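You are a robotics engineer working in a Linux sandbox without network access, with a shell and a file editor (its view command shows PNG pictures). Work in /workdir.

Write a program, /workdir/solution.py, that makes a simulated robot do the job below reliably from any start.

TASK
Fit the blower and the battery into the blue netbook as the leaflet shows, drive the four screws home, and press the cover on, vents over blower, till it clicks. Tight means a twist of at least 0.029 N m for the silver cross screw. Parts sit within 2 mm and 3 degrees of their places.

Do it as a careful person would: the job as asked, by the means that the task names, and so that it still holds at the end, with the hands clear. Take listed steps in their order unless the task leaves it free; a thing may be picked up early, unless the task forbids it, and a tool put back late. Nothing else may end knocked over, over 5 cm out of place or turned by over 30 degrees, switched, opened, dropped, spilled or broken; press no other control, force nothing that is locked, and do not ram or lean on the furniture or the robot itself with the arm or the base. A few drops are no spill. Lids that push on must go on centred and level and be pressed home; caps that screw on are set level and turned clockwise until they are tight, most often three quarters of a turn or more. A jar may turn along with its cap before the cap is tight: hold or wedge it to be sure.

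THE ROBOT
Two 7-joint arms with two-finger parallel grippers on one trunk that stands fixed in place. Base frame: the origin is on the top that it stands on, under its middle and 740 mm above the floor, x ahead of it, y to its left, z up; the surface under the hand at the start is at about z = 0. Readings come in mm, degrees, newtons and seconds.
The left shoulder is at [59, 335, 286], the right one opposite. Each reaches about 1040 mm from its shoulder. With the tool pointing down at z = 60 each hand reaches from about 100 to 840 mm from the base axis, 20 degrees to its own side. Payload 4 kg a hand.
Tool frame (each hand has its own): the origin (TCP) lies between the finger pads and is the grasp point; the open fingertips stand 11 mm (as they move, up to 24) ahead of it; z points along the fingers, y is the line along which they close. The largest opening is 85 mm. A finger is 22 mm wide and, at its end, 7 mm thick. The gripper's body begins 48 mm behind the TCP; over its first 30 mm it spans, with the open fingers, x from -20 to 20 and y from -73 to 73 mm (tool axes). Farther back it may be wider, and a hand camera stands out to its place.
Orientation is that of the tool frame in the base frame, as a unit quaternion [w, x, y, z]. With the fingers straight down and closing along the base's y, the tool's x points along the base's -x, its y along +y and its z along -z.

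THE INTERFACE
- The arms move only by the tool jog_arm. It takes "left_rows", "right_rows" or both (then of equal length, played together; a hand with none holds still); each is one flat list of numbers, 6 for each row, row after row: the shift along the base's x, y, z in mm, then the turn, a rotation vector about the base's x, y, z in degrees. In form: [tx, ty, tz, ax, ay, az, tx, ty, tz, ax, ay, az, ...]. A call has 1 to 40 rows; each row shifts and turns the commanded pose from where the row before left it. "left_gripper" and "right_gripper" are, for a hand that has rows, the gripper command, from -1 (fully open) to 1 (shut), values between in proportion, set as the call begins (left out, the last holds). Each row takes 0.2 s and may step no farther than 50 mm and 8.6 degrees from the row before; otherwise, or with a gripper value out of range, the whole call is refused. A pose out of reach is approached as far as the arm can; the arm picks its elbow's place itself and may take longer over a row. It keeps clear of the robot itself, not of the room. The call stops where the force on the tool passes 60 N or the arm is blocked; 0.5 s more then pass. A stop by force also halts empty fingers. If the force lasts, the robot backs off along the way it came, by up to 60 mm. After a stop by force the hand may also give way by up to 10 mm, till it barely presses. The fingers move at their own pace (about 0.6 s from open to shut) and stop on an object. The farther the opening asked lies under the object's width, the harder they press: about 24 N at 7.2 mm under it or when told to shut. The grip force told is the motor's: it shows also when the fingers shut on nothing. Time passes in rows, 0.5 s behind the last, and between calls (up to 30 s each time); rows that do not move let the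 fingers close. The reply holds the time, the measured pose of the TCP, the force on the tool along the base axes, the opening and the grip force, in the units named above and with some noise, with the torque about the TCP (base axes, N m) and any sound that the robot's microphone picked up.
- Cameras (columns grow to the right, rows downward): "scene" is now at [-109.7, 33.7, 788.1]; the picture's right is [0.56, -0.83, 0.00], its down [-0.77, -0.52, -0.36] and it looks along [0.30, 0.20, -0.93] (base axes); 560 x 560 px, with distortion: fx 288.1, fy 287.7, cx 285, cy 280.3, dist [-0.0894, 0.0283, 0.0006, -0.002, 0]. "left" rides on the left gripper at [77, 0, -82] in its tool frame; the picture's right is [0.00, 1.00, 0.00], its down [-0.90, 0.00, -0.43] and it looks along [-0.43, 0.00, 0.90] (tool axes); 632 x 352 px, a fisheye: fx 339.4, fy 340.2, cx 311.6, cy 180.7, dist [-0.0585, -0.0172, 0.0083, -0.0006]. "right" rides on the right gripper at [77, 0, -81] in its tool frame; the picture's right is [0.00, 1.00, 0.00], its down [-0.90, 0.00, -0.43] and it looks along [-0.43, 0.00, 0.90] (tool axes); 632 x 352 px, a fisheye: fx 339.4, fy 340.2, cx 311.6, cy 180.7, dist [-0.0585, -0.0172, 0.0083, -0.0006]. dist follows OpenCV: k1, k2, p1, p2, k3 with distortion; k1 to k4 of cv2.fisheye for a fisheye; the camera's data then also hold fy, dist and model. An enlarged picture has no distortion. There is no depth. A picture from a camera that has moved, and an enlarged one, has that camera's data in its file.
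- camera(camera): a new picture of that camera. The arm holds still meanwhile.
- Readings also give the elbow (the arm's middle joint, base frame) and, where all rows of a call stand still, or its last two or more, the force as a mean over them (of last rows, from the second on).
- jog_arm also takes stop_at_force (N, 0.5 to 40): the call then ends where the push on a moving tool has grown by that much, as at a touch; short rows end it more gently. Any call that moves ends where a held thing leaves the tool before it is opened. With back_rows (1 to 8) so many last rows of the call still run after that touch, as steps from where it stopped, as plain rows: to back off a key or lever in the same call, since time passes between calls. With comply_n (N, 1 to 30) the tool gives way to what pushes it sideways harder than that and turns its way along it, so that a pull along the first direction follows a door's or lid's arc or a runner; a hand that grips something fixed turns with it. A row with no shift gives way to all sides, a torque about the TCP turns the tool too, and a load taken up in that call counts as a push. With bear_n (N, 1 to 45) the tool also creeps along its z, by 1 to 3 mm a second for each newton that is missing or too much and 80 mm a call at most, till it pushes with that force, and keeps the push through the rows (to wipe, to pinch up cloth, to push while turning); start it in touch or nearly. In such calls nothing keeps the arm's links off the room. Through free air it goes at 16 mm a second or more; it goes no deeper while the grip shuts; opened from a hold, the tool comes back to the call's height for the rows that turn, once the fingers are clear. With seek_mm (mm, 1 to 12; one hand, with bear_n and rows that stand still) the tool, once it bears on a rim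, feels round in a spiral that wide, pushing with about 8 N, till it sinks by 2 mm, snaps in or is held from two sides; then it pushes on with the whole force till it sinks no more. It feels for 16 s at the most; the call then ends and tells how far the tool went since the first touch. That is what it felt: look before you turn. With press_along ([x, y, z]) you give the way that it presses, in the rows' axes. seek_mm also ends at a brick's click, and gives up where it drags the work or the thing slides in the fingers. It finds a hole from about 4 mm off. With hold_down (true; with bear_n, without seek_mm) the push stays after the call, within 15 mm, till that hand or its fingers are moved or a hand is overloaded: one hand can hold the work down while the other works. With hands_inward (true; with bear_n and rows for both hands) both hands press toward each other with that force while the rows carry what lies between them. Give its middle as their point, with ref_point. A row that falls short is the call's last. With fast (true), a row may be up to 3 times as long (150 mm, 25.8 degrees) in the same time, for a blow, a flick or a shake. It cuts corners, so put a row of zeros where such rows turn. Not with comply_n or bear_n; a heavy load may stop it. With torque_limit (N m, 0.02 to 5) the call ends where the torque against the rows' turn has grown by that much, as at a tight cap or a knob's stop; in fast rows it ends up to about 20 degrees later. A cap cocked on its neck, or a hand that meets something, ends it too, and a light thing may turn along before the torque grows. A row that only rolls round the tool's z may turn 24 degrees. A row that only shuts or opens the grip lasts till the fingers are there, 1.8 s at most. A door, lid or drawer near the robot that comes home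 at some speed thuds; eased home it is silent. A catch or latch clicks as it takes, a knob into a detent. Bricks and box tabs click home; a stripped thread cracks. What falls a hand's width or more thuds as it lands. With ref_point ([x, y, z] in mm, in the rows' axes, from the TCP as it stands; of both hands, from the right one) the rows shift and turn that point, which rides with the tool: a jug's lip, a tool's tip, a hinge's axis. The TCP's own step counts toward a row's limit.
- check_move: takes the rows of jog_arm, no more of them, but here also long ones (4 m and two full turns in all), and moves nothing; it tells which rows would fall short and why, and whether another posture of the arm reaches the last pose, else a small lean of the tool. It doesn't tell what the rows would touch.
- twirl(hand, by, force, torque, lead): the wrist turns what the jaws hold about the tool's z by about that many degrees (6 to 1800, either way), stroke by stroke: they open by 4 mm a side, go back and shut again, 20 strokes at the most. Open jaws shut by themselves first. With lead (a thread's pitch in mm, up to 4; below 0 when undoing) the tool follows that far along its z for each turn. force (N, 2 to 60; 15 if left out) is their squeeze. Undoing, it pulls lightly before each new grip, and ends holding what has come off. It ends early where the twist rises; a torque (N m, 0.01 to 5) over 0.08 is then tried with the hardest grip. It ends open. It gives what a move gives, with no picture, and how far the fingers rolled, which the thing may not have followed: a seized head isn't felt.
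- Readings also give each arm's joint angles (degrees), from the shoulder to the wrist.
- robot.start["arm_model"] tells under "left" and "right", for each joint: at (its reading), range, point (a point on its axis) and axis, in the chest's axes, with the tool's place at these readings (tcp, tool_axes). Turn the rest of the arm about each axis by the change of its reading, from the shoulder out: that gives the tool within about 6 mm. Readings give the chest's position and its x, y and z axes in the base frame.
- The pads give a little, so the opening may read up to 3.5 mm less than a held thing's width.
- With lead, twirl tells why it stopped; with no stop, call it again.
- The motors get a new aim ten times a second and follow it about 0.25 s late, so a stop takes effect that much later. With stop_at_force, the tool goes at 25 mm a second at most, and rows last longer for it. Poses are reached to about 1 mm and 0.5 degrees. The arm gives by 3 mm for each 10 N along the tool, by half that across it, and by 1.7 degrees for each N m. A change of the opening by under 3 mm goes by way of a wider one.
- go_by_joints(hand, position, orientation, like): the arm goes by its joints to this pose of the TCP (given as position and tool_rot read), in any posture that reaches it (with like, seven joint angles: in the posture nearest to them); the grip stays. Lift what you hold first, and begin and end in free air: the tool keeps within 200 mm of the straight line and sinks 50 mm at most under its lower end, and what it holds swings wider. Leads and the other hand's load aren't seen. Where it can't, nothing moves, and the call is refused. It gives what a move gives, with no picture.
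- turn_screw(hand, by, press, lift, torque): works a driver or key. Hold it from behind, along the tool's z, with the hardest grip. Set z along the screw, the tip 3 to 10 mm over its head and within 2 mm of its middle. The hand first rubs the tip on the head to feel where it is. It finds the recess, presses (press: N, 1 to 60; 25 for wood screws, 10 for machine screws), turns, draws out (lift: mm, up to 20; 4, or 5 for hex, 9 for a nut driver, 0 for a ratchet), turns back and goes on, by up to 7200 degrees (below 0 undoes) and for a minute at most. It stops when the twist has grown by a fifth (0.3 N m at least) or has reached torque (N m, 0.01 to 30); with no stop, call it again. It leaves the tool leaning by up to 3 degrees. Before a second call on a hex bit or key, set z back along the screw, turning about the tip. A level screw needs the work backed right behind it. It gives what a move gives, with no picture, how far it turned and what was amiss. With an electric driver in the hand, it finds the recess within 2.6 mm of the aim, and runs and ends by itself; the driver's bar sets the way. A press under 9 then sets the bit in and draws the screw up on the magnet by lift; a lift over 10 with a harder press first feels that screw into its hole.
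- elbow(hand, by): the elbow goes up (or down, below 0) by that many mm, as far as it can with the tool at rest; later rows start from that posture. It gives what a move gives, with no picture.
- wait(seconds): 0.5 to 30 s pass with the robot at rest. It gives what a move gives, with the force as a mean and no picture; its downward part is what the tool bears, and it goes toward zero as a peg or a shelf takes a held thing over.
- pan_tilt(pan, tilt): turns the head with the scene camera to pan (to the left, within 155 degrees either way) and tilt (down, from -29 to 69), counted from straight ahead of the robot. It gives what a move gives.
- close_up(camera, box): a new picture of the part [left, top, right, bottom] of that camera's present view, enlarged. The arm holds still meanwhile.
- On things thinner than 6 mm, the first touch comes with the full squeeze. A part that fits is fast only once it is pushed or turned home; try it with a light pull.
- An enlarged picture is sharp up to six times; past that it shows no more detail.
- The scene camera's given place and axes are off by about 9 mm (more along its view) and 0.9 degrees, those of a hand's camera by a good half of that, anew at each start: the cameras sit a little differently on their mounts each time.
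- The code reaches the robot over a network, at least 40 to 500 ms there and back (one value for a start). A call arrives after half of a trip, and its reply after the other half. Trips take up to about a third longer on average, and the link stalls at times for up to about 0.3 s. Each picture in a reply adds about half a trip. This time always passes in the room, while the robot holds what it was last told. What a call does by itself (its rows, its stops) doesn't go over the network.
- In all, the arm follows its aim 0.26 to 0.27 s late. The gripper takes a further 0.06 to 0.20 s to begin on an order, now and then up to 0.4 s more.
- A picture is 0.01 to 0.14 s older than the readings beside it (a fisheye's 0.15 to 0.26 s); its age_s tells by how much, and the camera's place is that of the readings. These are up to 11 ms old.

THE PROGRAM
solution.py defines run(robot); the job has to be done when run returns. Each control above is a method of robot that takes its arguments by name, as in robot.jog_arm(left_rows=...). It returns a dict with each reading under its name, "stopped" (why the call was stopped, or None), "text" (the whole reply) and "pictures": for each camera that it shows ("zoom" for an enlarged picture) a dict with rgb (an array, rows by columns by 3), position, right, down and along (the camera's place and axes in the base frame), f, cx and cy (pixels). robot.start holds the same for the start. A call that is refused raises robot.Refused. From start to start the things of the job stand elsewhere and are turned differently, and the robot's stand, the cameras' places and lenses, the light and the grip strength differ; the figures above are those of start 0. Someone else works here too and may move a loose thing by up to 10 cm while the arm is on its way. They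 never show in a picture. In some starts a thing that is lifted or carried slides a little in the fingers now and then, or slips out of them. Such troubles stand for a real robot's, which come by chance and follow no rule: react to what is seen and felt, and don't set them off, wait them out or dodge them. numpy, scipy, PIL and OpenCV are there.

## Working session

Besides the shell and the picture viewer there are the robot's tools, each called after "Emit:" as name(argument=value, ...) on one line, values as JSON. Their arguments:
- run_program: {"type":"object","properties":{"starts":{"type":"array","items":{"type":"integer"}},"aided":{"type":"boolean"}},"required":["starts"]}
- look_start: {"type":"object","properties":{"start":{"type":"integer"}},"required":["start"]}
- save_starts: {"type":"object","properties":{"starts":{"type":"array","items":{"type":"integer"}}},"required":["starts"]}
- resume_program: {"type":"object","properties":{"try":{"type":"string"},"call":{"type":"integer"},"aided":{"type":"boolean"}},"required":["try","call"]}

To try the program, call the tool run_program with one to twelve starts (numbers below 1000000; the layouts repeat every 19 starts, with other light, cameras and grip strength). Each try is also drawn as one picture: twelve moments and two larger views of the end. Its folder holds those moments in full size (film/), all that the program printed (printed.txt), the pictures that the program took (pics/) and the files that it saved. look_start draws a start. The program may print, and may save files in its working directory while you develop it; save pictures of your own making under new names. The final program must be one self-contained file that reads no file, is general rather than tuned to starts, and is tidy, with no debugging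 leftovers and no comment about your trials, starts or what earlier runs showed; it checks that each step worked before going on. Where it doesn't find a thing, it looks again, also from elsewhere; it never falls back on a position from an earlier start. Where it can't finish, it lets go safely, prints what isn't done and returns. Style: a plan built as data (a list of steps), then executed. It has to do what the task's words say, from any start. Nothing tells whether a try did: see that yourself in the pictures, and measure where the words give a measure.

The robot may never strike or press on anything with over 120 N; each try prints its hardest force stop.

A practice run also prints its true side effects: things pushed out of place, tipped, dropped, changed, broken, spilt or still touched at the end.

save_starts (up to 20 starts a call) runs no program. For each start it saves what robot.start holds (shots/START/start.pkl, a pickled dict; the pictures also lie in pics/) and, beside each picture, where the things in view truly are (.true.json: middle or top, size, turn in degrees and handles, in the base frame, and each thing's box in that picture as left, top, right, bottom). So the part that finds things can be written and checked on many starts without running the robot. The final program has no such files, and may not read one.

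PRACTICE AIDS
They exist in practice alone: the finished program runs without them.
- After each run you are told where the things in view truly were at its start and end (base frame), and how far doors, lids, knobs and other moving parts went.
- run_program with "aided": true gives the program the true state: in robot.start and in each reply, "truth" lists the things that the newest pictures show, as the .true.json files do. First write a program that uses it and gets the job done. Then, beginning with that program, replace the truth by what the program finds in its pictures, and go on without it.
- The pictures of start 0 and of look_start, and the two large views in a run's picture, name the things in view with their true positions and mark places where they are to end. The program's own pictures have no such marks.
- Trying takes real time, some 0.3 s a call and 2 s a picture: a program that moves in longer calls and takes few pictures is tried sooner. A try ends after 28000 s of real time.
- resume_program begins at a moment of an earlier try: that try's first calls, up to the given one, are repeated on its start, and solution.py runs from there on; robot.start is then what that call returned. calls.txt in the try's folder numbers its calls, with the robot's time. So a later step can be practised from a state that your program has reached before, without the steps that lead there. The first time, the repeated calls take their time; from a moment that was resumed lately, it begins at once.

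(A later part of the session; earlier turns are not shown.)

```bash
cd /workdir; cat src/a_geometry.py src/e_arms.py; grep -n "" src/b_models.py | sed -n 1,178p | cut -c1-170
```

```text
"""Fits a blower and a battery into a netbook, drives the battery's four screws home and presses the cover on.

Things are found by matching painted models to enlarged pictures, and measured by fitting the models' edges.
One arm works at a time, along routes that keep clear of everything seen. Each seat is felt for, and each
result is checked in a picture, by the twist or by the click. The plan is the list of steps at the end.

Lengths are in mm, angles in degrees and forces in N. A pose is a 4 x 4 matrix, in the base frame unless said
otherwise. A thing's own axes are called u and v where they are level; u runs along its length.
"""

import contextlib
import itertools
from collections import Counter, namedtuple
from functools import partial
from operator import contains

import cv2
import numpy as np
from scipy.optimize import least_squares
from scipy.spatial.transform import Rotation


class Trouble(Exception):
    """Something that a step cannot put right by itself."""


# ---------------------------------------------------------------- frames

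def frame(shift=(0, 0, 0), turn=(0, 0, 0)):
    """A 4 x 4 pose from a shift and a rotation vector."""
    pose = np.eye(4)
    pose[:3, :3] = cv2.Rodrigues(np.radians(np.array(turn, float)))[0]
    pose[:3, 3] = shift
    return pose


def flat(x=0.0, y=0.0, z=0.0, yaw=0.0):
    return frame((x, y, z), (0, 0, yaw))


def apply(pose, points):
    return np.asarray(points, float) @ pose[:3, :3].T + pose[:3, 3]


def inverse(pose):
    return np.linalg.inv(pose)


def turn_of(pose):
    return np.degrees(Rotation.from_matrix(pose[:3, :3]).as_rotvec())


def yaw_of(pose):
    return np.degrees(np.arctan2(pose[1, 0], pose[0, 0]))


def tilt_of(pose):
    return np.degrees(np.arccos(np.clip(pose[2, 2], -1, 1)))


def apart(a, b):
    """The level distance between two poses."""
    return np.hypot(*(a - b)[:2, 3])


def length(vectors):
    return np.linalg.norm(vectors, axis=-1)


def unit(vectors):
    return vectors / np.maximum(length(vectors), 1e-9)[..., None]


def corners(*spans):
    return np.array(list(itertools.product(*spans)), float)


DOWN = frame(turn=(0, 180, 0))


class Box(namedtuple("Box", "pose half")):
    def corners(self):
        return apply(self.pose, corners(*[(-half, half) for half in self.half]))

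    def distance(self, points):
        excess = np.abs(apply(inverse(self.pose), points)) - self.half
        return length(np.maximum(excess, 0)) + np.minimum(excess.max(-1), 0)


def box(pose, *spans):
    spans = np.array(spans, float)
    return Box(pose @ frame(spans.mean(1)), (spans[:, 1] - spans[:, 0]) / 2)

# ---------------------------------------------------------------- the robot's body

TRUNK = [box(flat(yaw=yaw), (-47, 47), (-28, 28), (0, 70)) for yaw in (0, 45, 90, 135)] + [
    box(flat(), (-70, 66), (-28, 28), (70, 112)),
    box(frame(turn=(0, -10.7, 0)), (-25, 25), (-25, 25), (100, 800)),
    box(flat(-150, 0, 830), (-90, 90), (-90, 90), (-90, 90))]
PARKED = (0, -25, 0, 45, 0, 60)
FINGER_BALLS = 10


def fingertips(opening):
    """How far the fingertips stand ahead of the TCP."""
    return np.sqrt(57.15 ** 2 - (opening / 2 - 5.4) ** 2) - 32.5


def hand_balls(opening):
    """Balls (x, y, z, radius) in tool axes that fill the hand, the fingers' ends first."""
    tip, y = fingertips(opening), opening / 2
    side = np.array([(-6, y + 3, tip - 5, 5), (6, y + 3, tip - 5, 5), (-4, y + 6, tip - 14, 7), (4, y + 6, tip - 14, 7),
                     (0, y + 7, tip - 26, 11), (0, y + 11, tip - 42, 16), (0, y + 13, tip - 62, 21),
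                     (0, y / 2 + 24, -62, 25), (50, 20, -155, 32)])
    middle = [(85, 0, -92, 27), (-40, 0, -92, 26)] + [(0, 0, z, 43) for z in range(-88, -300, -42)]
    return np.vstack([np.stack([side, side * (1, -1, 1, 1)], 1).reshape(-1, 4), middle])


def hand_outline(opening):
    """Corners of the blocks of the hand that its own camera sees."""
    tip, y = fingertips(opening), opening / 2
    side = [corners((-11.5, 11.5), (y - 0.3, y + 8), (tip - 40, tip + 0.7)),
            corners((-8, 8), (y, y + 17), (tip - 40, tip - 5)),
            corners((-20, 20), (y - 4, y + 30), (tip - 62, tip - 38)),
            np.vstack([corners((-20, 20), (y - 6, y + 34), (tip - 58,)), corners((-20, 20), (4, 75), (-60,))])]
    return side + [block * (1, -1, 1) for block in side] + [corners((-32, 30), (-70, 70), (-72, -50))]


def spin(angles, axis):
    return Rotation.from_rotvec(np.multiply.outer(angles, np.eye(3)[axis])).as_matrix()


class Linkage:
    """An arm as a chain of z and y joints. Postures are rows of seven joint angles."""

    def __init__(self, model, chest):
        points, axes = np.array(model["point"]) + chest, unit(np.array(model["axis"]))
        tcp, self.tool = np.array(model["tcp"]) + chest, np.array(model["tool_axes"]).T
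        for joint in reversed(range(7)):
            undo = Rotation.from_rotvec(-np.radians(model["at"][joint]) * axes[joint]).as_matrix()
            points[joint + 1:] = (points[joint + 1:] - points[joint]) @ undo.T + points[joint]
            axes[joint + 1:] = axes[joint + 1:] @ undo.T
            tcp, self.tool = undo @ (tcp - points[joint]) + points[joint], undo @ self.tool
        self.limits, self.signs = np.array(model["range"], float), np.sign(axes.sum(1))
        self.shoulder = np.r_[points[0, :2], points[1, 2]]
        self.upper, self.fore, self.hand = np.diff([*points[1::2, 2], tcp[2]])

    def forward(self, postures):
        """Elbows, wrists and tool poses."""
        angles = np.radians(np.atleast_2d(postures)) * self.signs
        turns = list(itertools.accumulate((spin(angles[:, j], 2 - j % 2) for j in range(7)), np.matmul))
        elbows = self.shoulder + self.upper * turns[1][..., 2]
        wrists = elbows + self.fore * turns[3][..., 2]
        poses = np.tile(np.eye(4), (len(angles), 1, 1))
        poses[:, :3, :3], poses[:, :3, 3] = turns[6] @ self.tool, wrists + self.hand * turns[6][..., 2]
        return elbows, wrists, poses

    def solve(self, poses, swivels):
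        """Elbow-up postures for these poses, with the third joint at `swivels`, and the degrees to spare."""
        poses = np.reshape(poses, (-1, 4, 4))
        x, y, z = (poses[:, :3, 3] - self.hand * poses[:, :3, 2] - self.shoulder).T
        cosine = (x * x + y * y + z * z - self.upper ** 2 - self.fore ** 2) / (2 * self.upper * self.fore)
        bend, swivel = np.arccos(np.clip(cosine, -1, 1)), np.radians(swivels) * self.signs[2] + 0 * x
        out, aside = self.fore * np.sin(bend) * np.array([np.cos(swivel), np.sin(swivel)])
        ahead = np.sqrt(np.maximum(x * x + y * y - aside ** 2, 0))
        first = [np.arctan2(y, x) - np.arctan2(aside, ahead),
                 np.arctan2(ahead, z) - np.arctan2(out, self.upper + self.fore * np.cos(bend)), swivel, bend]
        forearm = spin(first[0], 2) @ spin(first[1], 1) @ spin(swivel, 2) @ spin(bend, 1)
        rest = forearm.transpose(0, 2, 1) @ poses[:, :3, :3] @ self.tool.T
        way = np.where(rest[:, 0, 2] < 0, -1, 1)
        last = [np.arctan2(way * rest[:, 1, 2], way * rest[:, 0, 2]), way * np.arccos(np.clip(rest[:, 2, 2], -1, 1)),
                np.arctan2(way * rest[:, 2, 1], -way * rest[:, 2, 0])]
        postures = (np.degrees(np.stack(first + last, 1)) * self.signs + 180) % 360 - 180
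        spare = np.minimum(postures - self.limits[:, 0], self.limits[:, 1] - postures)
        spare[:, 3] = np.minimum(4 * spare[:, 3], postures[:, 3] - 8)
        return postures, np.where(ahead > 0, spare.min(1), -99)

    def allows(self, postures):
        return bool(np.all((postures >= self.limits[:, 0] - 1) & (postures <= self.limits[:, 1] + 1)))

    def raised(self, posture, height):
        """The posture with the tool lifted to `height`, and drawn in where the arm is too short for that."""
        _, (wrist,), (pose,) = self.forward(posture)
        lift = height - pose[2, 3]
        if lift < 5:
            return posture
        reach = wrist + (0, 0, lift) - self.shoulder
        most = np.sqrt(max((self.upper + self.fore - 12) ** 2 - reach[2] ** 2, 0))
        inward = reach[:2] * min(0, most / length(reach[:2]) - 1)
        (lifted,), (spare,) = self.solve(flat(*inward, lift) @ pose, posture[2])
        return lifted if spare > 0 and np.abs(lifted - posture).max() < 120 else posture

    def balls(self, postures, tool_balls):
        """Centres and radii of balls that fill the arm: five for the upper arm, five for the forearm, the rest."""
        elbows, wrists, poses = self.forward(postures)
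        shares = np.linspace(0.2, 1, 5)[:, None]
        return (np.concatenate([self.shoulder + shares * (elbows - self.shoulder)[:, None],
                                elbows[:, None] + shares * (wrists - elbows)[:, None],
                                tool_balls[:, :3] @ poses[:, :3, :3].transpose(0, 2, 1) + poses[:, None, :3, 3]], 1),
                np.r_[[52] * 5, [47] * 5, tool_balls[:, 3]])

    def post(self):
        """Centres and radii of balls that fill the arm's fixed part."""
        return np.linspace(self.shoulder * (1, 1, 0.05), self.shoulder, 8), np.full(8, 51.0)


def ball_gaps(centres, radii, others, other_radii):
    return (length(centres[:, :, None] - others) - radii[:, None] - other_radii).min((1, 2))

1:
2:# ---------------------------------------------------------------- what the things look like
3:
4:def disc(u, v, radius, start=0, end=360):
5:    angles = np.radians(np.arange(start, end + 1e-6, 15))
6:    return np.stack([u + radius * np.cos(angles), v + radius * np.sin(angles)], 1)
7:
8:
9:def rect(u0, u1, v0, v1, radius=0):
10:    centres = ((u1 - radius, v1 - radius), (u0 + radius, v1 - radius),
11:               (u0 + radius, v0 + radius), (u1 - radius, v0 + radius))
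12:    return np.vstack([disc(u, v, radius, 90 * i, 90 * i + 90) for i, (u, v) in enumerate(centres)])
13:
14:
15:def around(u, v, half):
16:    return rect(u - half, u + half, v - half, v + half)
17:
18:
19:# How a part stands out from what lies round it, as weights on red, green and blue.
20:LIGHTER, BLUER, GREENER = np.array([[.58, .58, .58], [-.75, -.2, .95], [-.5, 1, -.5]])
21:DARKER, WARMER, ANYHOW = -LIGHTER, -BLUER, np.zeros(3)
22:MAT, BLUE, BLACK = (95, 120, 100), (40, 75, 130), (45, 45, 47)
23:DARK, GREY, SILVER, WHITE = (70, 70, 72), (125, 125, 130), (155, 155, 162), (205, 205, 205)
24:COPPER, BRASS, GREEN = (160, 95, 55), (170, 135, 50), (35, 145, 55)
25:
26:# A part is an outline at the height `top`; a solid one reaches down to `bottom`.
27:Part = namedtuple("Part", "outline top colour contrast bottom", defaults=(None, None))
28:
29:
30:class Model:
31:    """A thing as painted parts (to find it) and as points on their edges (to measure it)."""
32:
33:    def __init__(self, parts, level, spacing, round_=False):
34:        self.parts, self.level, self.round = parts, level, round_
35:        outlines = np.vstack([part.outline for part in parts])
36:        self.radius = length(outlines).max()
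37:        self.grain = self.radius / 400
38:        self.rasters = [self.raster(part.outline) for part in parts]
39:        rows = []
40:        for index, part in enumerate(parts):
41:            if part.contrast is None:
42:                continue
43:            ring = np.vstack([part.outline, part.outline[:1]])
44:            run = np.r_[0, np.cumsum(length(np.diff(ring, axis=0)))]
45:            count = max(6, int(run[-1] / spacing))
46:            stations = (np.arange(count) + 0.5) * run[-1] / count
47:            before, points, after = (np.stack([np.interp(stations + ds, run, ring[:, i]) for i in (0, 1)], 1)
48:                                     for ds in (-0.4, 0, 0.4))
49:            for point, (du, dv), straight in zip(points, unit(after - before), length(after - before) > 0.78):
50:                if straight:
51:                    bottom = part.top if part.bottom is None else part.bottom
52:                    rows.append([*point, part.top, dv, -du, 0, bottom, index, *part.contrast])
53:        rows = np.array(rows)
54:        self.points, self.normals, self.bottoms = rows[:, :3], rows[:, 3:6], rows[:, 6]
55:        self.owners, self.contrasts = rows[:, 7].astype(int), rows[:, 8:]
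56:
57:    def raster(self, outline):
58:        image = np.zeros((803, 803), np.uint8)
59:        return cv2.fillPoly(image, [np.round(outline / self.grain + 401).astype(np.int32)], 1) > 0
60:
61:    def within(self, raster, points):
62:        column, row = np.moveaxis(np.clip(np.round(points[..., :2] / self.grain + 401), 0, 802).astype(int), -1, 0)
63:        return raster[row, column]
64:
65:    def edges(self, eye):
66:        """The edge points as seen from `eye` (in the thing's axes), and which of them show."""
67:        points = self.points.copy()
68:        facing = np.sum(self.normals * (eye - points), 1) > 0
69:        points[facing, 2] = self.bottoms[facing]
70:        rays = eye - points
71:        shown = np.full(len(points), eye[2] > points[:, 2].max())
72:        outside = points + 0.5 * self.normals
73:        for index, (part, raster) in enumerate(zip(self.parts, self.rasters)):
74:            if part.bottom is None:
75:                continue
76:            for height in np.linspace(part.bottom, part.top, 3):
77:                rise = np.maximum(height - points[:, 2], 0)
78:                crossing = outside + rays * (rise / np.maximum(rays[:, 2], 1))[:, None]
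79:                shown &= ~(self.within(raster, crossing) & (self.owners < index) & (part.top > points[:, 2] + 0.05))
80:        return points, shown
81:
82:    def heights(self, points):
83:        """How high the thing is over these points, which are in its own axes."""
84:        heights = np.full(points.shape[:-1], -np.inf)
85:        for part, raster in zip(self.parts, self.rasters):
86:            heights[self.within(raster, points)] = part.top
87:        return heights
88:
89:    def painted(self, yaw, scale):
90:        """The thing from above, `scale` mm a pixel, and the pixels that belong to it or its edge."""
91:        half, fine = int(self.radius / scale) + 4, 3
92:        size = (2 * half + 1) * fine
93:        image, mask = np.full((size, size, 3), MAT, np.uint8), np.zeros((size, size), np.uint8)
94:        for part in self.parts:
95:            outline = part.outline @ flat(yaw=yaw)[:2, :2].T * fine / scale + (size - 1) / 2
96:            cv2.fillPoly(image, [np.round(outline).astype(np.int32)], part.colour)
97:            cv2.fillPoly(mask, [np.round(outline).astype(np.int32)], 1)
98:        image = cv2.resize(image, (2 * half + 1,) * 2, interpolation=cv2.INTER_AREA)
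99:        return image, cv2.dilate(mask[1::fine, 1::fine], np.ones((5, 5), np.uint8))
100:
101:
102:HOLES = ((-107, -60), (-60, -17), (60, -17), (107, -60))
103:TABS = [(u, v + 50) for u, v in HOLES]
104:
105:NETBOOK = Model([
106:    Part(rect(-139.9, 139.9, -94.9, 94.9, 6), 24, BLUE, BLUER, 4.5),
107:    Part(rect(-137.8, 137.8, -92.8, 92.8, 4), 23.6, BLACK, WARMER),
108:    Part(rect(-137, 137, -92, 92), 10, BLACK),
109:    Part(rect(-133, 133, -89, 89), 10, GREY),
110:    Part(rect(-40, 133, 4, 88), 12.6, BLUE, BLUER),
111:    Part(rect(-110, -58, 75, 90), 20, COPPER),
112:    Part(rect(12, 44, 36, 68), 14.8, SILVER, LIGHTER),
113:    Part(np.array([(-58, 77), (-36, 77), (-20, 71), (-8, 57), (7, 48), (39, 48),
114:                   (39, 56), (9, 56), (-3, 63), (-15, 77), (-34, 85), (-58, 85)]), 18, COPPER),
115:    *[Part(rect(u - 9.5, u + 9.5, v - 1.5, v + 1.5), 15, DARK) for u in (-86.5, 86.5) for v in (-22, -78)],
116:    *[Part(rect(u - 1.5, u + 1.5, -44, -28), 15, DARK) for u in (-102, 102)],
117:    Part(rect(66, 88, 30, 74), 15, MAT),
118:    Part(rect(68.9, 85.1, 35.9, 62.1), 15.6, WHITE, LIGHTER),
119:    Part(rect(19.9, 40.1, 4.9, 11.1), 15.6, WHITE, LIGHTER),
120:    *[Part(rect(119.9, 135.1, v - 7.1, v + 7.1), 18.1, WHITE, LIGHTER) for v in (18, 42, 66)],
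121:    *[Part(rect(u - 9, u + 9, -88, -29), 18, BLACK) for u in (-125, 125)],
122:    *[Part(disc(u, v, 4.2), 16.4, BRASS, WARMER) for u, v in HOLES],
123:], level=16, spacing=5)
124:
125:BLOWER = Model([
126:    Part(rect(24, 35.7, -4.1, 6.1), 4.9, BLACK, DARKER, 4.3),
127:    Part(rect(-35.7, -16, -24.1, -13.9), 4.9, BLACK, DARKER, 4.3),
128:    Part(disc(30, 1, 2), 4.9, MAT),
129:    Part(disc(-30, -19, 2), 4.9, MAT),
130:    Part(np.vstack([disc(0, -3, 24.45, 180, 360), [[24.45, 27.8], [-24.45, 27.8]]]), 8.2, SILVER, ANYHOW, 0.9),
131:    Part(disc(0, -3, 17.45), 8.3, DARK, DARKER),
132:    Part(disc(0, -3, 6.8), 9, WHITE, LIGHTER),
133:], level=8, spacing=2)
134:
135:BATTERY = Model([
136:    *[Part(around(u, v, 7), 8, BLACK, DARKER, 7.2) for u, v in TABS],
137:    *[Part(disc(u, v, 2.25), 7.8, MAT, LIGHTER) for u, v in TABS],
138:    Part(rect(20.5, 39.5, 26, 34), 7, WHITE),
139:    Part(rect(-99.8, 99.8, -25.85, 25.85), 9, BLACK, DARKER, -0.5),
140:    Part(rect(58, 94.4, -3.35, 18.7), 9.7, WHITE, LIGHTER),
141:], level=10, spacing=3)
142:
143:STRIPS = (73.7, -66.1)
144:COVER = Model([
145:    Part(rect(-139.9, 139.9, -94.9, 94.9, 8), 5.4, BLUE, BLUER, 3),
146:    *[Part(rect(u - 1.35, u + 1.35, v - 6.45, v + 6.45), 6.5, BLACK, DARKER)
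147:      for u in np.linspace(-110.8, -58.8, 11) for v in (24, 40, 56)],
148:    Part(rect(-22, 60, -33, -4), 6, (45, 70, 110)),
149:    *[Part(rect(-109.7, 109.7, v - 4.9, v + 4.9, 2), 12.6, BLACK, WARMER, 7) for v in STRIPS],
150:], level=6, spacing=5)
151:
152:DRIVER = Model([
153:    Part(disc(0, 0, 8.5), 39.7, GREEN, GREENER),
154:    Part(disc(0, 0, 8.6), 52, GREEN, None, 40.5),
155:    Part(disc(0, 0, 8.6), 127, GREEN, None, 52),
156:], level=128, spacing=0.7, round_=True)
157:
158:HANDLE = np.array([(-31, 5), (-26, 8.1), (-19, 8.5), (-8, 7.2), (2, 8.3), (15, 9.8), (34, 10.6), (46, 10.4),
159:                   (64.5, 9.3), (67, 4)])
160:LYING_DRIVER = Model([
161:    Part(rect(-64, -45, -2, 2), 10.6, SILVER, ANYHOW),
162:    Part(rect(-45, -31, -4.6, 4.6), 10.6, BLACK, DARKER),
163:    Part(np.vstack([HANDLE * (1, -1), HANDLE[::-1]]), 10.6, GREEN, ANYHOW),
164:    Part(rect(-14, 16, -7, 7), 10.6, DARK),
165:], level=10.6, spacing=3)
166:
167:FOOT = Model([
168:    Part(disc(0, 0, 29.9), 5.2, BLACK, DARKER, 0.4),
169:    Part(disc(0, 0, 11), 39, BLACK, None, 5.2),
170:], level=4, spacing=3, round_=True)
171:
172:SCREW = Model([Part(disc(0, 0, 3.05), 12, SILVER, ANYHOW)], level=12, spacing=0.5, round_=True)
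173:
174:LYING_SCREW = Model([
175:    Part(np.vstack([disc(-4.6, 0.65, 1.3, 90, 180), disc(-4.6, -0.65, 1.3, 180, 270), [(0.9, -1.95), (0.9, -3.5)],
176:                    disc(4.2, -0.9, 2.6, 270, 360), disc(4.2, 0.9, 2.6, 0, 90), [(0.9, 3.5), (0.9, 1.95)]]),
177:         3.2, SILVER, ANYHOW),
178:], level=3.2, spacing=0.5)
```

```bash
cd /workdir; sed -n '19,28p;152,237p' runs/045_start101/trace.txt | cut -c1-250
```

```text
[57 p26 t91] STEP 1 bring the netbook within reach | screws [('ST', 64.1, 217.6, 0.0), ('ST', 72.8, 105.5, 0.0), ('ST', 64.2, -89.0, 0.0), ('ST', 90.1, -115.9, 0.0)] {}
[57 p26 t91]   driving right [194.5, 407.0, 22.0, -90.0, 0.0] -> Driving(Stance([201.9, 394.2, 127.0, -90.2, 8.0] [77.0, 69.0, 0.0, 22.0, -6.0, 83.0, 14.0] -5) 180)
[57 p26 t91]   driving right [237.6, 360.0, 22.0, -90.0, 0.0] -> Driving(Stance([235.7, 356.8, 128.0, -75.0, 2.0] [76.0, 66.0, 0.0, 27.0, 1.0, 85.0, 29.0] 26) 180)
[57 p26 t91]   driving right [237.6, 240.0, 22.0, -90.0, 0.0] -> Driving(Stance([237.6, 240.0, 128.0, -75.0, 0.0] [73.0, 48.0, 0.0, 67.0, -0.0, 65.0, 32.0] 34) 180)
[57 p26 t91]   driving right [194.6, 193.0, 22.0, -90.0, 0.0] -> Driving(Stance([194.6, 193.0, 128.0, -75.0, 0.0] [76.0, 41.0, 0.0, 82.0, -0.0, 58.0, 29.0] 34) 180)
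[61 p27 t130]   search NETBOOK [p26] -> Fit([234.2, 299.9, 0.0, -90.0, 0.0] 0.96 1.00)
[62 p27 t133]   jog {'right_gripper': 1.0} [220.0, 240.3, 256.1, 75.2, 170.1] j3,7 [-1.0, 0.0] open 0.0 [0.6, 0.6, -0.3] [0.01, 0.01, 0.03] 
[64 p27 t143]    TRUE blue netbook [247.0, 301.0, 13.0] -90.0 0 
[70 p28 t149]   search NETBOOK [p27] -> Fit([246.5, 300.6, 0.0, -89.7, 0.0] 0.97 0.88)
[70 p28 t149] STEP 2 fit the blower | screws [('ST', 64.1, 217.6, 0.0), ('ST', 72.8, 105.5, 0.0), ('ST', 64.2, -89.0, 0.0), ('ST', 90.1, -115.9, 0.0)] {}
[287 p61 t568] STEP 8 drive the screw in hole 1 home | screws [] {0: 27.0, 1: 27.0, 2: 27.0, 3: 27.0}
[291 p62 t579]   screw_heads -> [Head([186.4, 407.2, 15.0] 0.89 0.32)]
[291 p62 t579]   best_grasp screwdriver -> Grasp(right [0.0, 0.0, 106.0, -90.0, 0.0] [45.0, 26.0, 0.0, 114.0, -0.0, 40.0, 45.0] 5)
[291 p62 t579]   driving right [185.9, 407.5, 22.0, 0.0, 0.0] -> Driving(Stance([193.3, 394.7, 127.0, -60.0, 8.0] [77.0, 68.0, 0.0, 24.0, -5.0, 82.0, 43.0] -11) 180)
[291 p62 t579]   best_grasp screwdriver -> Grasp(left [0.0, 0.0, 106.0, 0.0, 0.0] [54.0, 34.0, 0.0, 98.0, -0.0, 48.0, 126.0] -1)
[291 p62 t579]   driving left [185.9, 407.5, 22.0, 0.0, 0.0] -> Driving(Stance([198.7, 414.8, 127.0, -119.8, 8.0] [-31.0, 6.0, 0.0, 143.0, 0.0, 39.0, -29.0] -7) 180)
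[291 p62 t579]   best_grasp screwdriver -> Grasp(left [0.0, 0.0, 106.0, 0.0, 0.0] [54.0, 34.0, 0.0, 98.0, -0.0, 48.0, 126.0] -1)
[297 p63 t592]   search FOOT [p62] -> Fit([334.3, -52.8, 0.0, -2.0, 0.0] 0.82 1.00)
[297 p63 t592]   best_grasp screwdriver -> Grasp(left [0.0, 0.0, 106.0, 0.0, 0.0] [54.0, 34.0, 0.0, 98.0, -0.0, 48.0, 126.0] 4)
[298 p63 t594]   jog {'left_gripper': 0.17370892018779338} [335.1, -52.8, 181.4, 179.9, 169.9] j3,7 [-2.0, 112.0] open 34.8 [0.1, -0.2, 0.2] [-0.03, -0.04, 0.0] 
[301 p64 t597]   fit_lying FOOT [p62 p63] -> Fit([334.3, -53.1, 0.0, -3.9, 0.0] 0.81 1.00)
[301 p64 t597]   measure FOOT [p63] -> Fit([334.3, -53.1, 0.0, -3.9, 0.0] 0.80 1.00)
[303 p64 t603]   lower_fingers DRIVER_STANDS [334.3, -53.1, 112.0, 180.0, 180.0] -> True
[304 p64 t604]   jog {'left_gripper': 1.0} [333.9, -53.0, 112.1, 179.8, 179.8] j3,7 [1.0, 126.0] open 21.7 [0.4, -0.7, 0.0] [0.01, 0.01, 0.0] 
[305 p64 t605]   jog {'left_gripper': 0.17370892018779338} [333.9, -53.0, 112.0, 179.8, 179.8] j3,7 [1.0, 126.0] open 35.0 [-0.9, -0.4, 0.1] [0.03, 0.01, 0.0] 
[309 p64 t610]   jog {'left_gripper': 1.0} [333.7, -53.4, 112.4, -175.9, 179.8] j3,7 [2.0, 122.0] open 21.0 [-1.3, -0.4, 0.8] [-0.05, -0.05, 0.01] 
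[309 p64 t610]   hold screwdriver [-0.2, 0.0, 106.4, -175.9, 179.8] -> None
[310 p64 t611]   take screwdriver -> True
[310 p64 t611]   driving left [185.9, 407.5, 22.0, 0.0, 0.0] -> Driving(Stance([199.0, 415.4, 127.3, -115.6, 8.2] [-31.0, 6.0, 0.0, 143.0, 0.0, 39.0, -33.0] -7) 180)
[314 p65 t623]   measure NETBOOK [p64] -> Fit([245.7, 300.3, 0.0, -90.0, 0.0] 0.86 0.39)
[318 p66 t627]   measure DRIVER [p65] -> Fit([239.3, 380.2, 44.9, -119.8, 9.9] 0.91 0.58)
[318 p66 t627]   hold screwdriver [-4.3, 0.3, 106.3, -175.9, 177.9] -> None
[322 p66 t639]   feel [240.7, 383.8, 10.0, -119.8, 8.0] 14.34 -> -0.49
[322 p66 t639]   hold screwdriver [-4.3, 0.3, 105.8, -175.9, 177.9] -> None
[325 p67 t642]   measure DRIVER [p66] -> Fit([240.6, 384.9, 42.0, -119.9, 7.6] 0.91 0.58)
[325 p67 t642]   hold screwdriver [-3.0, 0.2, 105.9, -175.9, 178.6] -> None
[328 p68 t645]   measure DRIVER [p67] -> Fit([186.7, 407.3, 40.6, -119.8, 8.5] 0.89 0.58)
[328 p68 t645]   hold screwdriver [-4.1, 0.3, 105.8, -175.9, 178.0] -> None
[328 p68 t645]   screw_heads -> [Head([186.1, 407.3, 15.0] 0.83 0.35)]
[330 p68 t653]   jog {'bear_n': 6, 'torque_limit': 0.07, 'comply_n': 2} [186.0, 409.0, 23.5, 60.2, 7.5] j3,7 [-6.0, 147.0] open 21.0 [-0.8, 1.7, 8.0] [0.08, 0.12, -0.06] 
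[334 p69 t661]   measure DRIVER [p68] -> Fit([188.9, 409.7, 40.0, -120.0, 7.5] 0.91 0.58)
[334 p69 t661]   hold screwdriver [-4.4, 0.4, 105.8, -175.9, 177.8] -> None
[334 p69 t661]   screw_heads -> [Head([186.6, 407.7, 14.5] 0.63 0.31)]
[336 p69 t668]   jog {'bear_n': 6, 'torque_limit': 0.07, 'comply_n': 2} [186.3, 408.9, 23.2, 60.3, 7.6] j3,7 [-15.0, 145.0] open 21.0 [0.4, 0.1, 3.9] [0.01, -0.04, -0.01] 
[340 p70 t676]   measure DRIVER [p69] -> Fit([187.8, 410.7, 39.8, -119.8, 7.4] 0.91 0.58)
[340 p70 t676]   hold screwdriver [-3.8, 0.1, 105.8, -175.9, 178.2] -> None
[340 p70 t676]   screw_heads -> [Head([186.5, 407.7, 14.2] 0.62 0.30)]
[342 p70 t684]   jog {'bear_n': 6, 'torque_limit': 0.07, 'comply_n': 2} [186.1, 407.9, 23.1, 60.4, 7.8] j3,7 [-23.0, 142.0] open 21.0 [-0.5, 0.4, 3.8] [0.01, 0.1, 0.0] 
[346 p71 t691]   measure DRIVER [p70] -> Fit([188.3, 409.3, 39.5, -120.1, 7.9] 0.91 0.58)
[346 p71 t691]   hold screwdriver [-4.1, -0.1, 105.8, -175.9, 178.0] -> None
[346 p71 t691]   screw_heads -> [Head([186.7, 408.1, 14.1] 0.75 0.41)]
[348 p71 t699]   jog {'bear_n': 6, 'torque_limit': 0.07, 'comply_n': 2} [186.2, 408.4, 22.8, 60.3, 8.1] j3,7 [-31.0, 140.0] open 21.0 [1.1, -1.6, 8.5] [-0.21, 0.0, 0.02] 
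[352 p72 t707]   measure DRIVER [p71] -> Fit([188.4, 410.2, 38.4, -120.0, 7.6] 0.89 0.58)
[352 p72 t707]   hold screwdriver [-4.1, 0.4, 105.8, -175.9, 178.0] -> None
[352 p72 t707]   screw_heads -> [Head([186.8, 407.9, 13.8] 0.59 0.34)]
[354 p72 t714]   jog {'bear_n': 6, 'torque_limit': 0.07, 'comply_n': 2} [185.4, 407.3, 22.8, 60.0, 8.5] j3,7 [-37.0, 139.0] open 21.0 [-1.3, -0.1, 4.5] [-0.04, 0.14, -0.03] 
[358 p73 t722]   measure DRIVER [p72] -> Fit([187.4, 408.7, 39.2, -120.0, 8.5] 0.91 0.58)
[358 p73 t722]   hold screwdriver [-3.5, 0.4, 105.9, -175.9, 178.3] -> None
[358 p73 t722]   screw_heads -> [Head([186.4, 407.7, 13.8] 0.83 0.38)]
[360 p73 t730]   jog {'bear_n': 6, 'torque_limit': 0.07, 'comply_n': 2} [186.0, 408.5, 22.2, 60.1, 7.8] j3,7 [-42.0, 136.0] open 21.0 [-0.9, 0.6, 4.8] [-0.01, 0.11, -0.02] 
[364 p74 t738]   measure DRIVER [p73] -> Fit([188.4, 409.1, 39.1, -120.2, 7.5] 0.91 0.58)
[364 p74 t738]   hold screwdriver [-4.4, 0.2, 105.8, -175.9, 177.8] -> None
[364 p74 t738]   screw_heads -> [Head([186.5, 407.9, 13.2] 0.67 0.40)]
[366 p74 t746]   jog {'bear_n': 6, 'torque_limit': 0.07, 'comply_n': 2} [186.4, 409.1, 21.8, 60.3, 7.7] j3,7 [-47.0, 133.0] open 21.0 [0.0, -0.2, 7.5] [-0.1, 0.09, -0.02] 
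[370 p75 t753]   measure DRIVER [p74] -> Fit([188.0, 412.1, 37.8, -119.9, 7.4] 0.91 0.58)
[370 p75 t753]   hold screwdriver [-3.2, 0.0, 105.9, -175.9, 178.5] -> None
[370 p75 t753]   screw_heads -> [Head([186.5, 408.2, 12.8] 0.57 0.26)]
[371 p75 t761]    TRUE silver cross screw [186.0, 408.0, 18.0] 68.0 0 
[372 p75 t761]   jog {'bear_n': 6, 'torque_limit': 0.07, 'comply_n': 2} [186.2, 408.3, 21.7, 60.2, 8.4] j3,7 [-56.0, 127.0] open 21.0 [0.7, 0.5, 3.8] [-0.12, 0.01, 0.02] 
[376 p76 t769]   measure DRIVER [p75] -> Fit([187.8, 409.8, 38.6, -120.0, 8.2] 0.91 0.58)
[376 p76 t769]   hold screwdriver [-3.2, 0.4, 105.9, -175.9, 178.5] -> None
[376 p76 t769]   screw_heads -> [Head([186.6, 407.8, 12.7] 0.80 0.42)]
[378 p76 t776]   jog {'bear_n': 6, 'torque_limit': 0.07, 'comply_n': 2} [185.9, 408.2, 21.4, 60.2, 8.0] j3,7 [-58.0, 126.0] open 21.0 [-0.9, 0.1, 3.6] [0.02, 0.1, 0.03] 
[382 p77 t784]   measure DRIVER [p76] -> Fit([185.9, 405.1, 38.3, -119.9, 10.2] 0.89 0.58)
[382 p77 t784]   hold screwdriver [-8.2, 0.4, 105.6, -175.9, 175.6] -> None
[387 p78 t790]   measure DRIVER [p77] -> Fit([240.3, 383.8, 44.4, -119.6, 8.1] 0.91 0.58)
[387 p78 t790]   hold screwdriver [-8.1, 0.2, 105.6, -175.9, 175.7] -> None
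[390 p78 t801]   feel [240.7, 383.8, 10.0, -119.8, 8.0] 13.78 -> 0.61
[390 p78 t801]   hold screwdriver [-8.0, 0.3, 106.2, -175.9, 175.7] -> None
[393 p79 t803]   measure DRIVER [p78] -> Fit([239.3, 384.2, 42.3, -119.4, 8.2] 0.91 0.58)
[393 p79 t803]   hold screwdriver [-8.6, 0.1, 106.1, -175.9, 175.3] -> None
[396 p80 t807]   measure DRIVER [p79] -> Fit([188.1, 408.8, 37.5, -119.4, 8.2] 0.89 0.58)
[396 p80 t807]   hold screwdriver [-8.7, 0.1, 106.1, -175.9, 175.3] -> None
[396 p80 t807]   screw_heads -> [Head([186.6, 408.0, 12.4] 0.52 0.30)]
[396 p80 t807] TROUBLE Trouble('the screw is not under the screwdriver') at aim_at_screw < drive_screw
[396 p80 t807] STEP 9 raise the hand clear and empty it | screws [] {0: 24.4, 1: 27.0, 2: 27.0, 3: 27.0}
[402 p81 t817]   search FOOT [p80] -> Fit([334.5, -52.9, 0.0, -2.5, 0.0] 0.86 1.00)
[405 p82 t824]   measure DRIVER [p81] -> Fit([334.3, -53.6, 64.0, -90.2, 0.2] 0.89 0.58)
[405 p82 t824]   hold screwdriver [-9.0, 0.3, 106.1, -175.9, 175.1] -> None
[407 p82 t832]   feel [334.5, -52.9, 6.0, 0.0, 0.0] 42 -> 12.41
[408 p82 t849]   jog {'bear_n': 5, 'seek_mm': 4, 'press_along': [0, 0, -1]} [329.7, -55.3, 14.6, -90.3, 0.3] j3,7 [2.0, -150.0] open 21.0 [-0.5, -1.6, 3.3] [-0.26, -0.06, 0.01] 
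[408 p82 t849]   hold screwdriver [-6.8, 5.3, 106.3, -175.9, 175.1] -> None
[412 p82 t855]   feel [334.5, -52.9, 6.0, 0.0, 0.0] 11.50 -> 8.70
[412 p82 t857]    TRUE green cross screwdriver [330.0, -54.0, 70.0] -166.0 0 
[413 p82 t857]   jog {'left_gripper': 0.295774647887324} [329.2, -55.2, 121.2, 93.8, 175.4] j3,7 [3.0, -150.0] open 29.8 [-0.1, -1.0, 0.0] [0.02, 0.02, 0.0] 
[417 p83 t861]   search FOOT [p82] -> Fit([328.9, -53.3, 0.0, 0.6, 0.0] 0.85 1.00)
```

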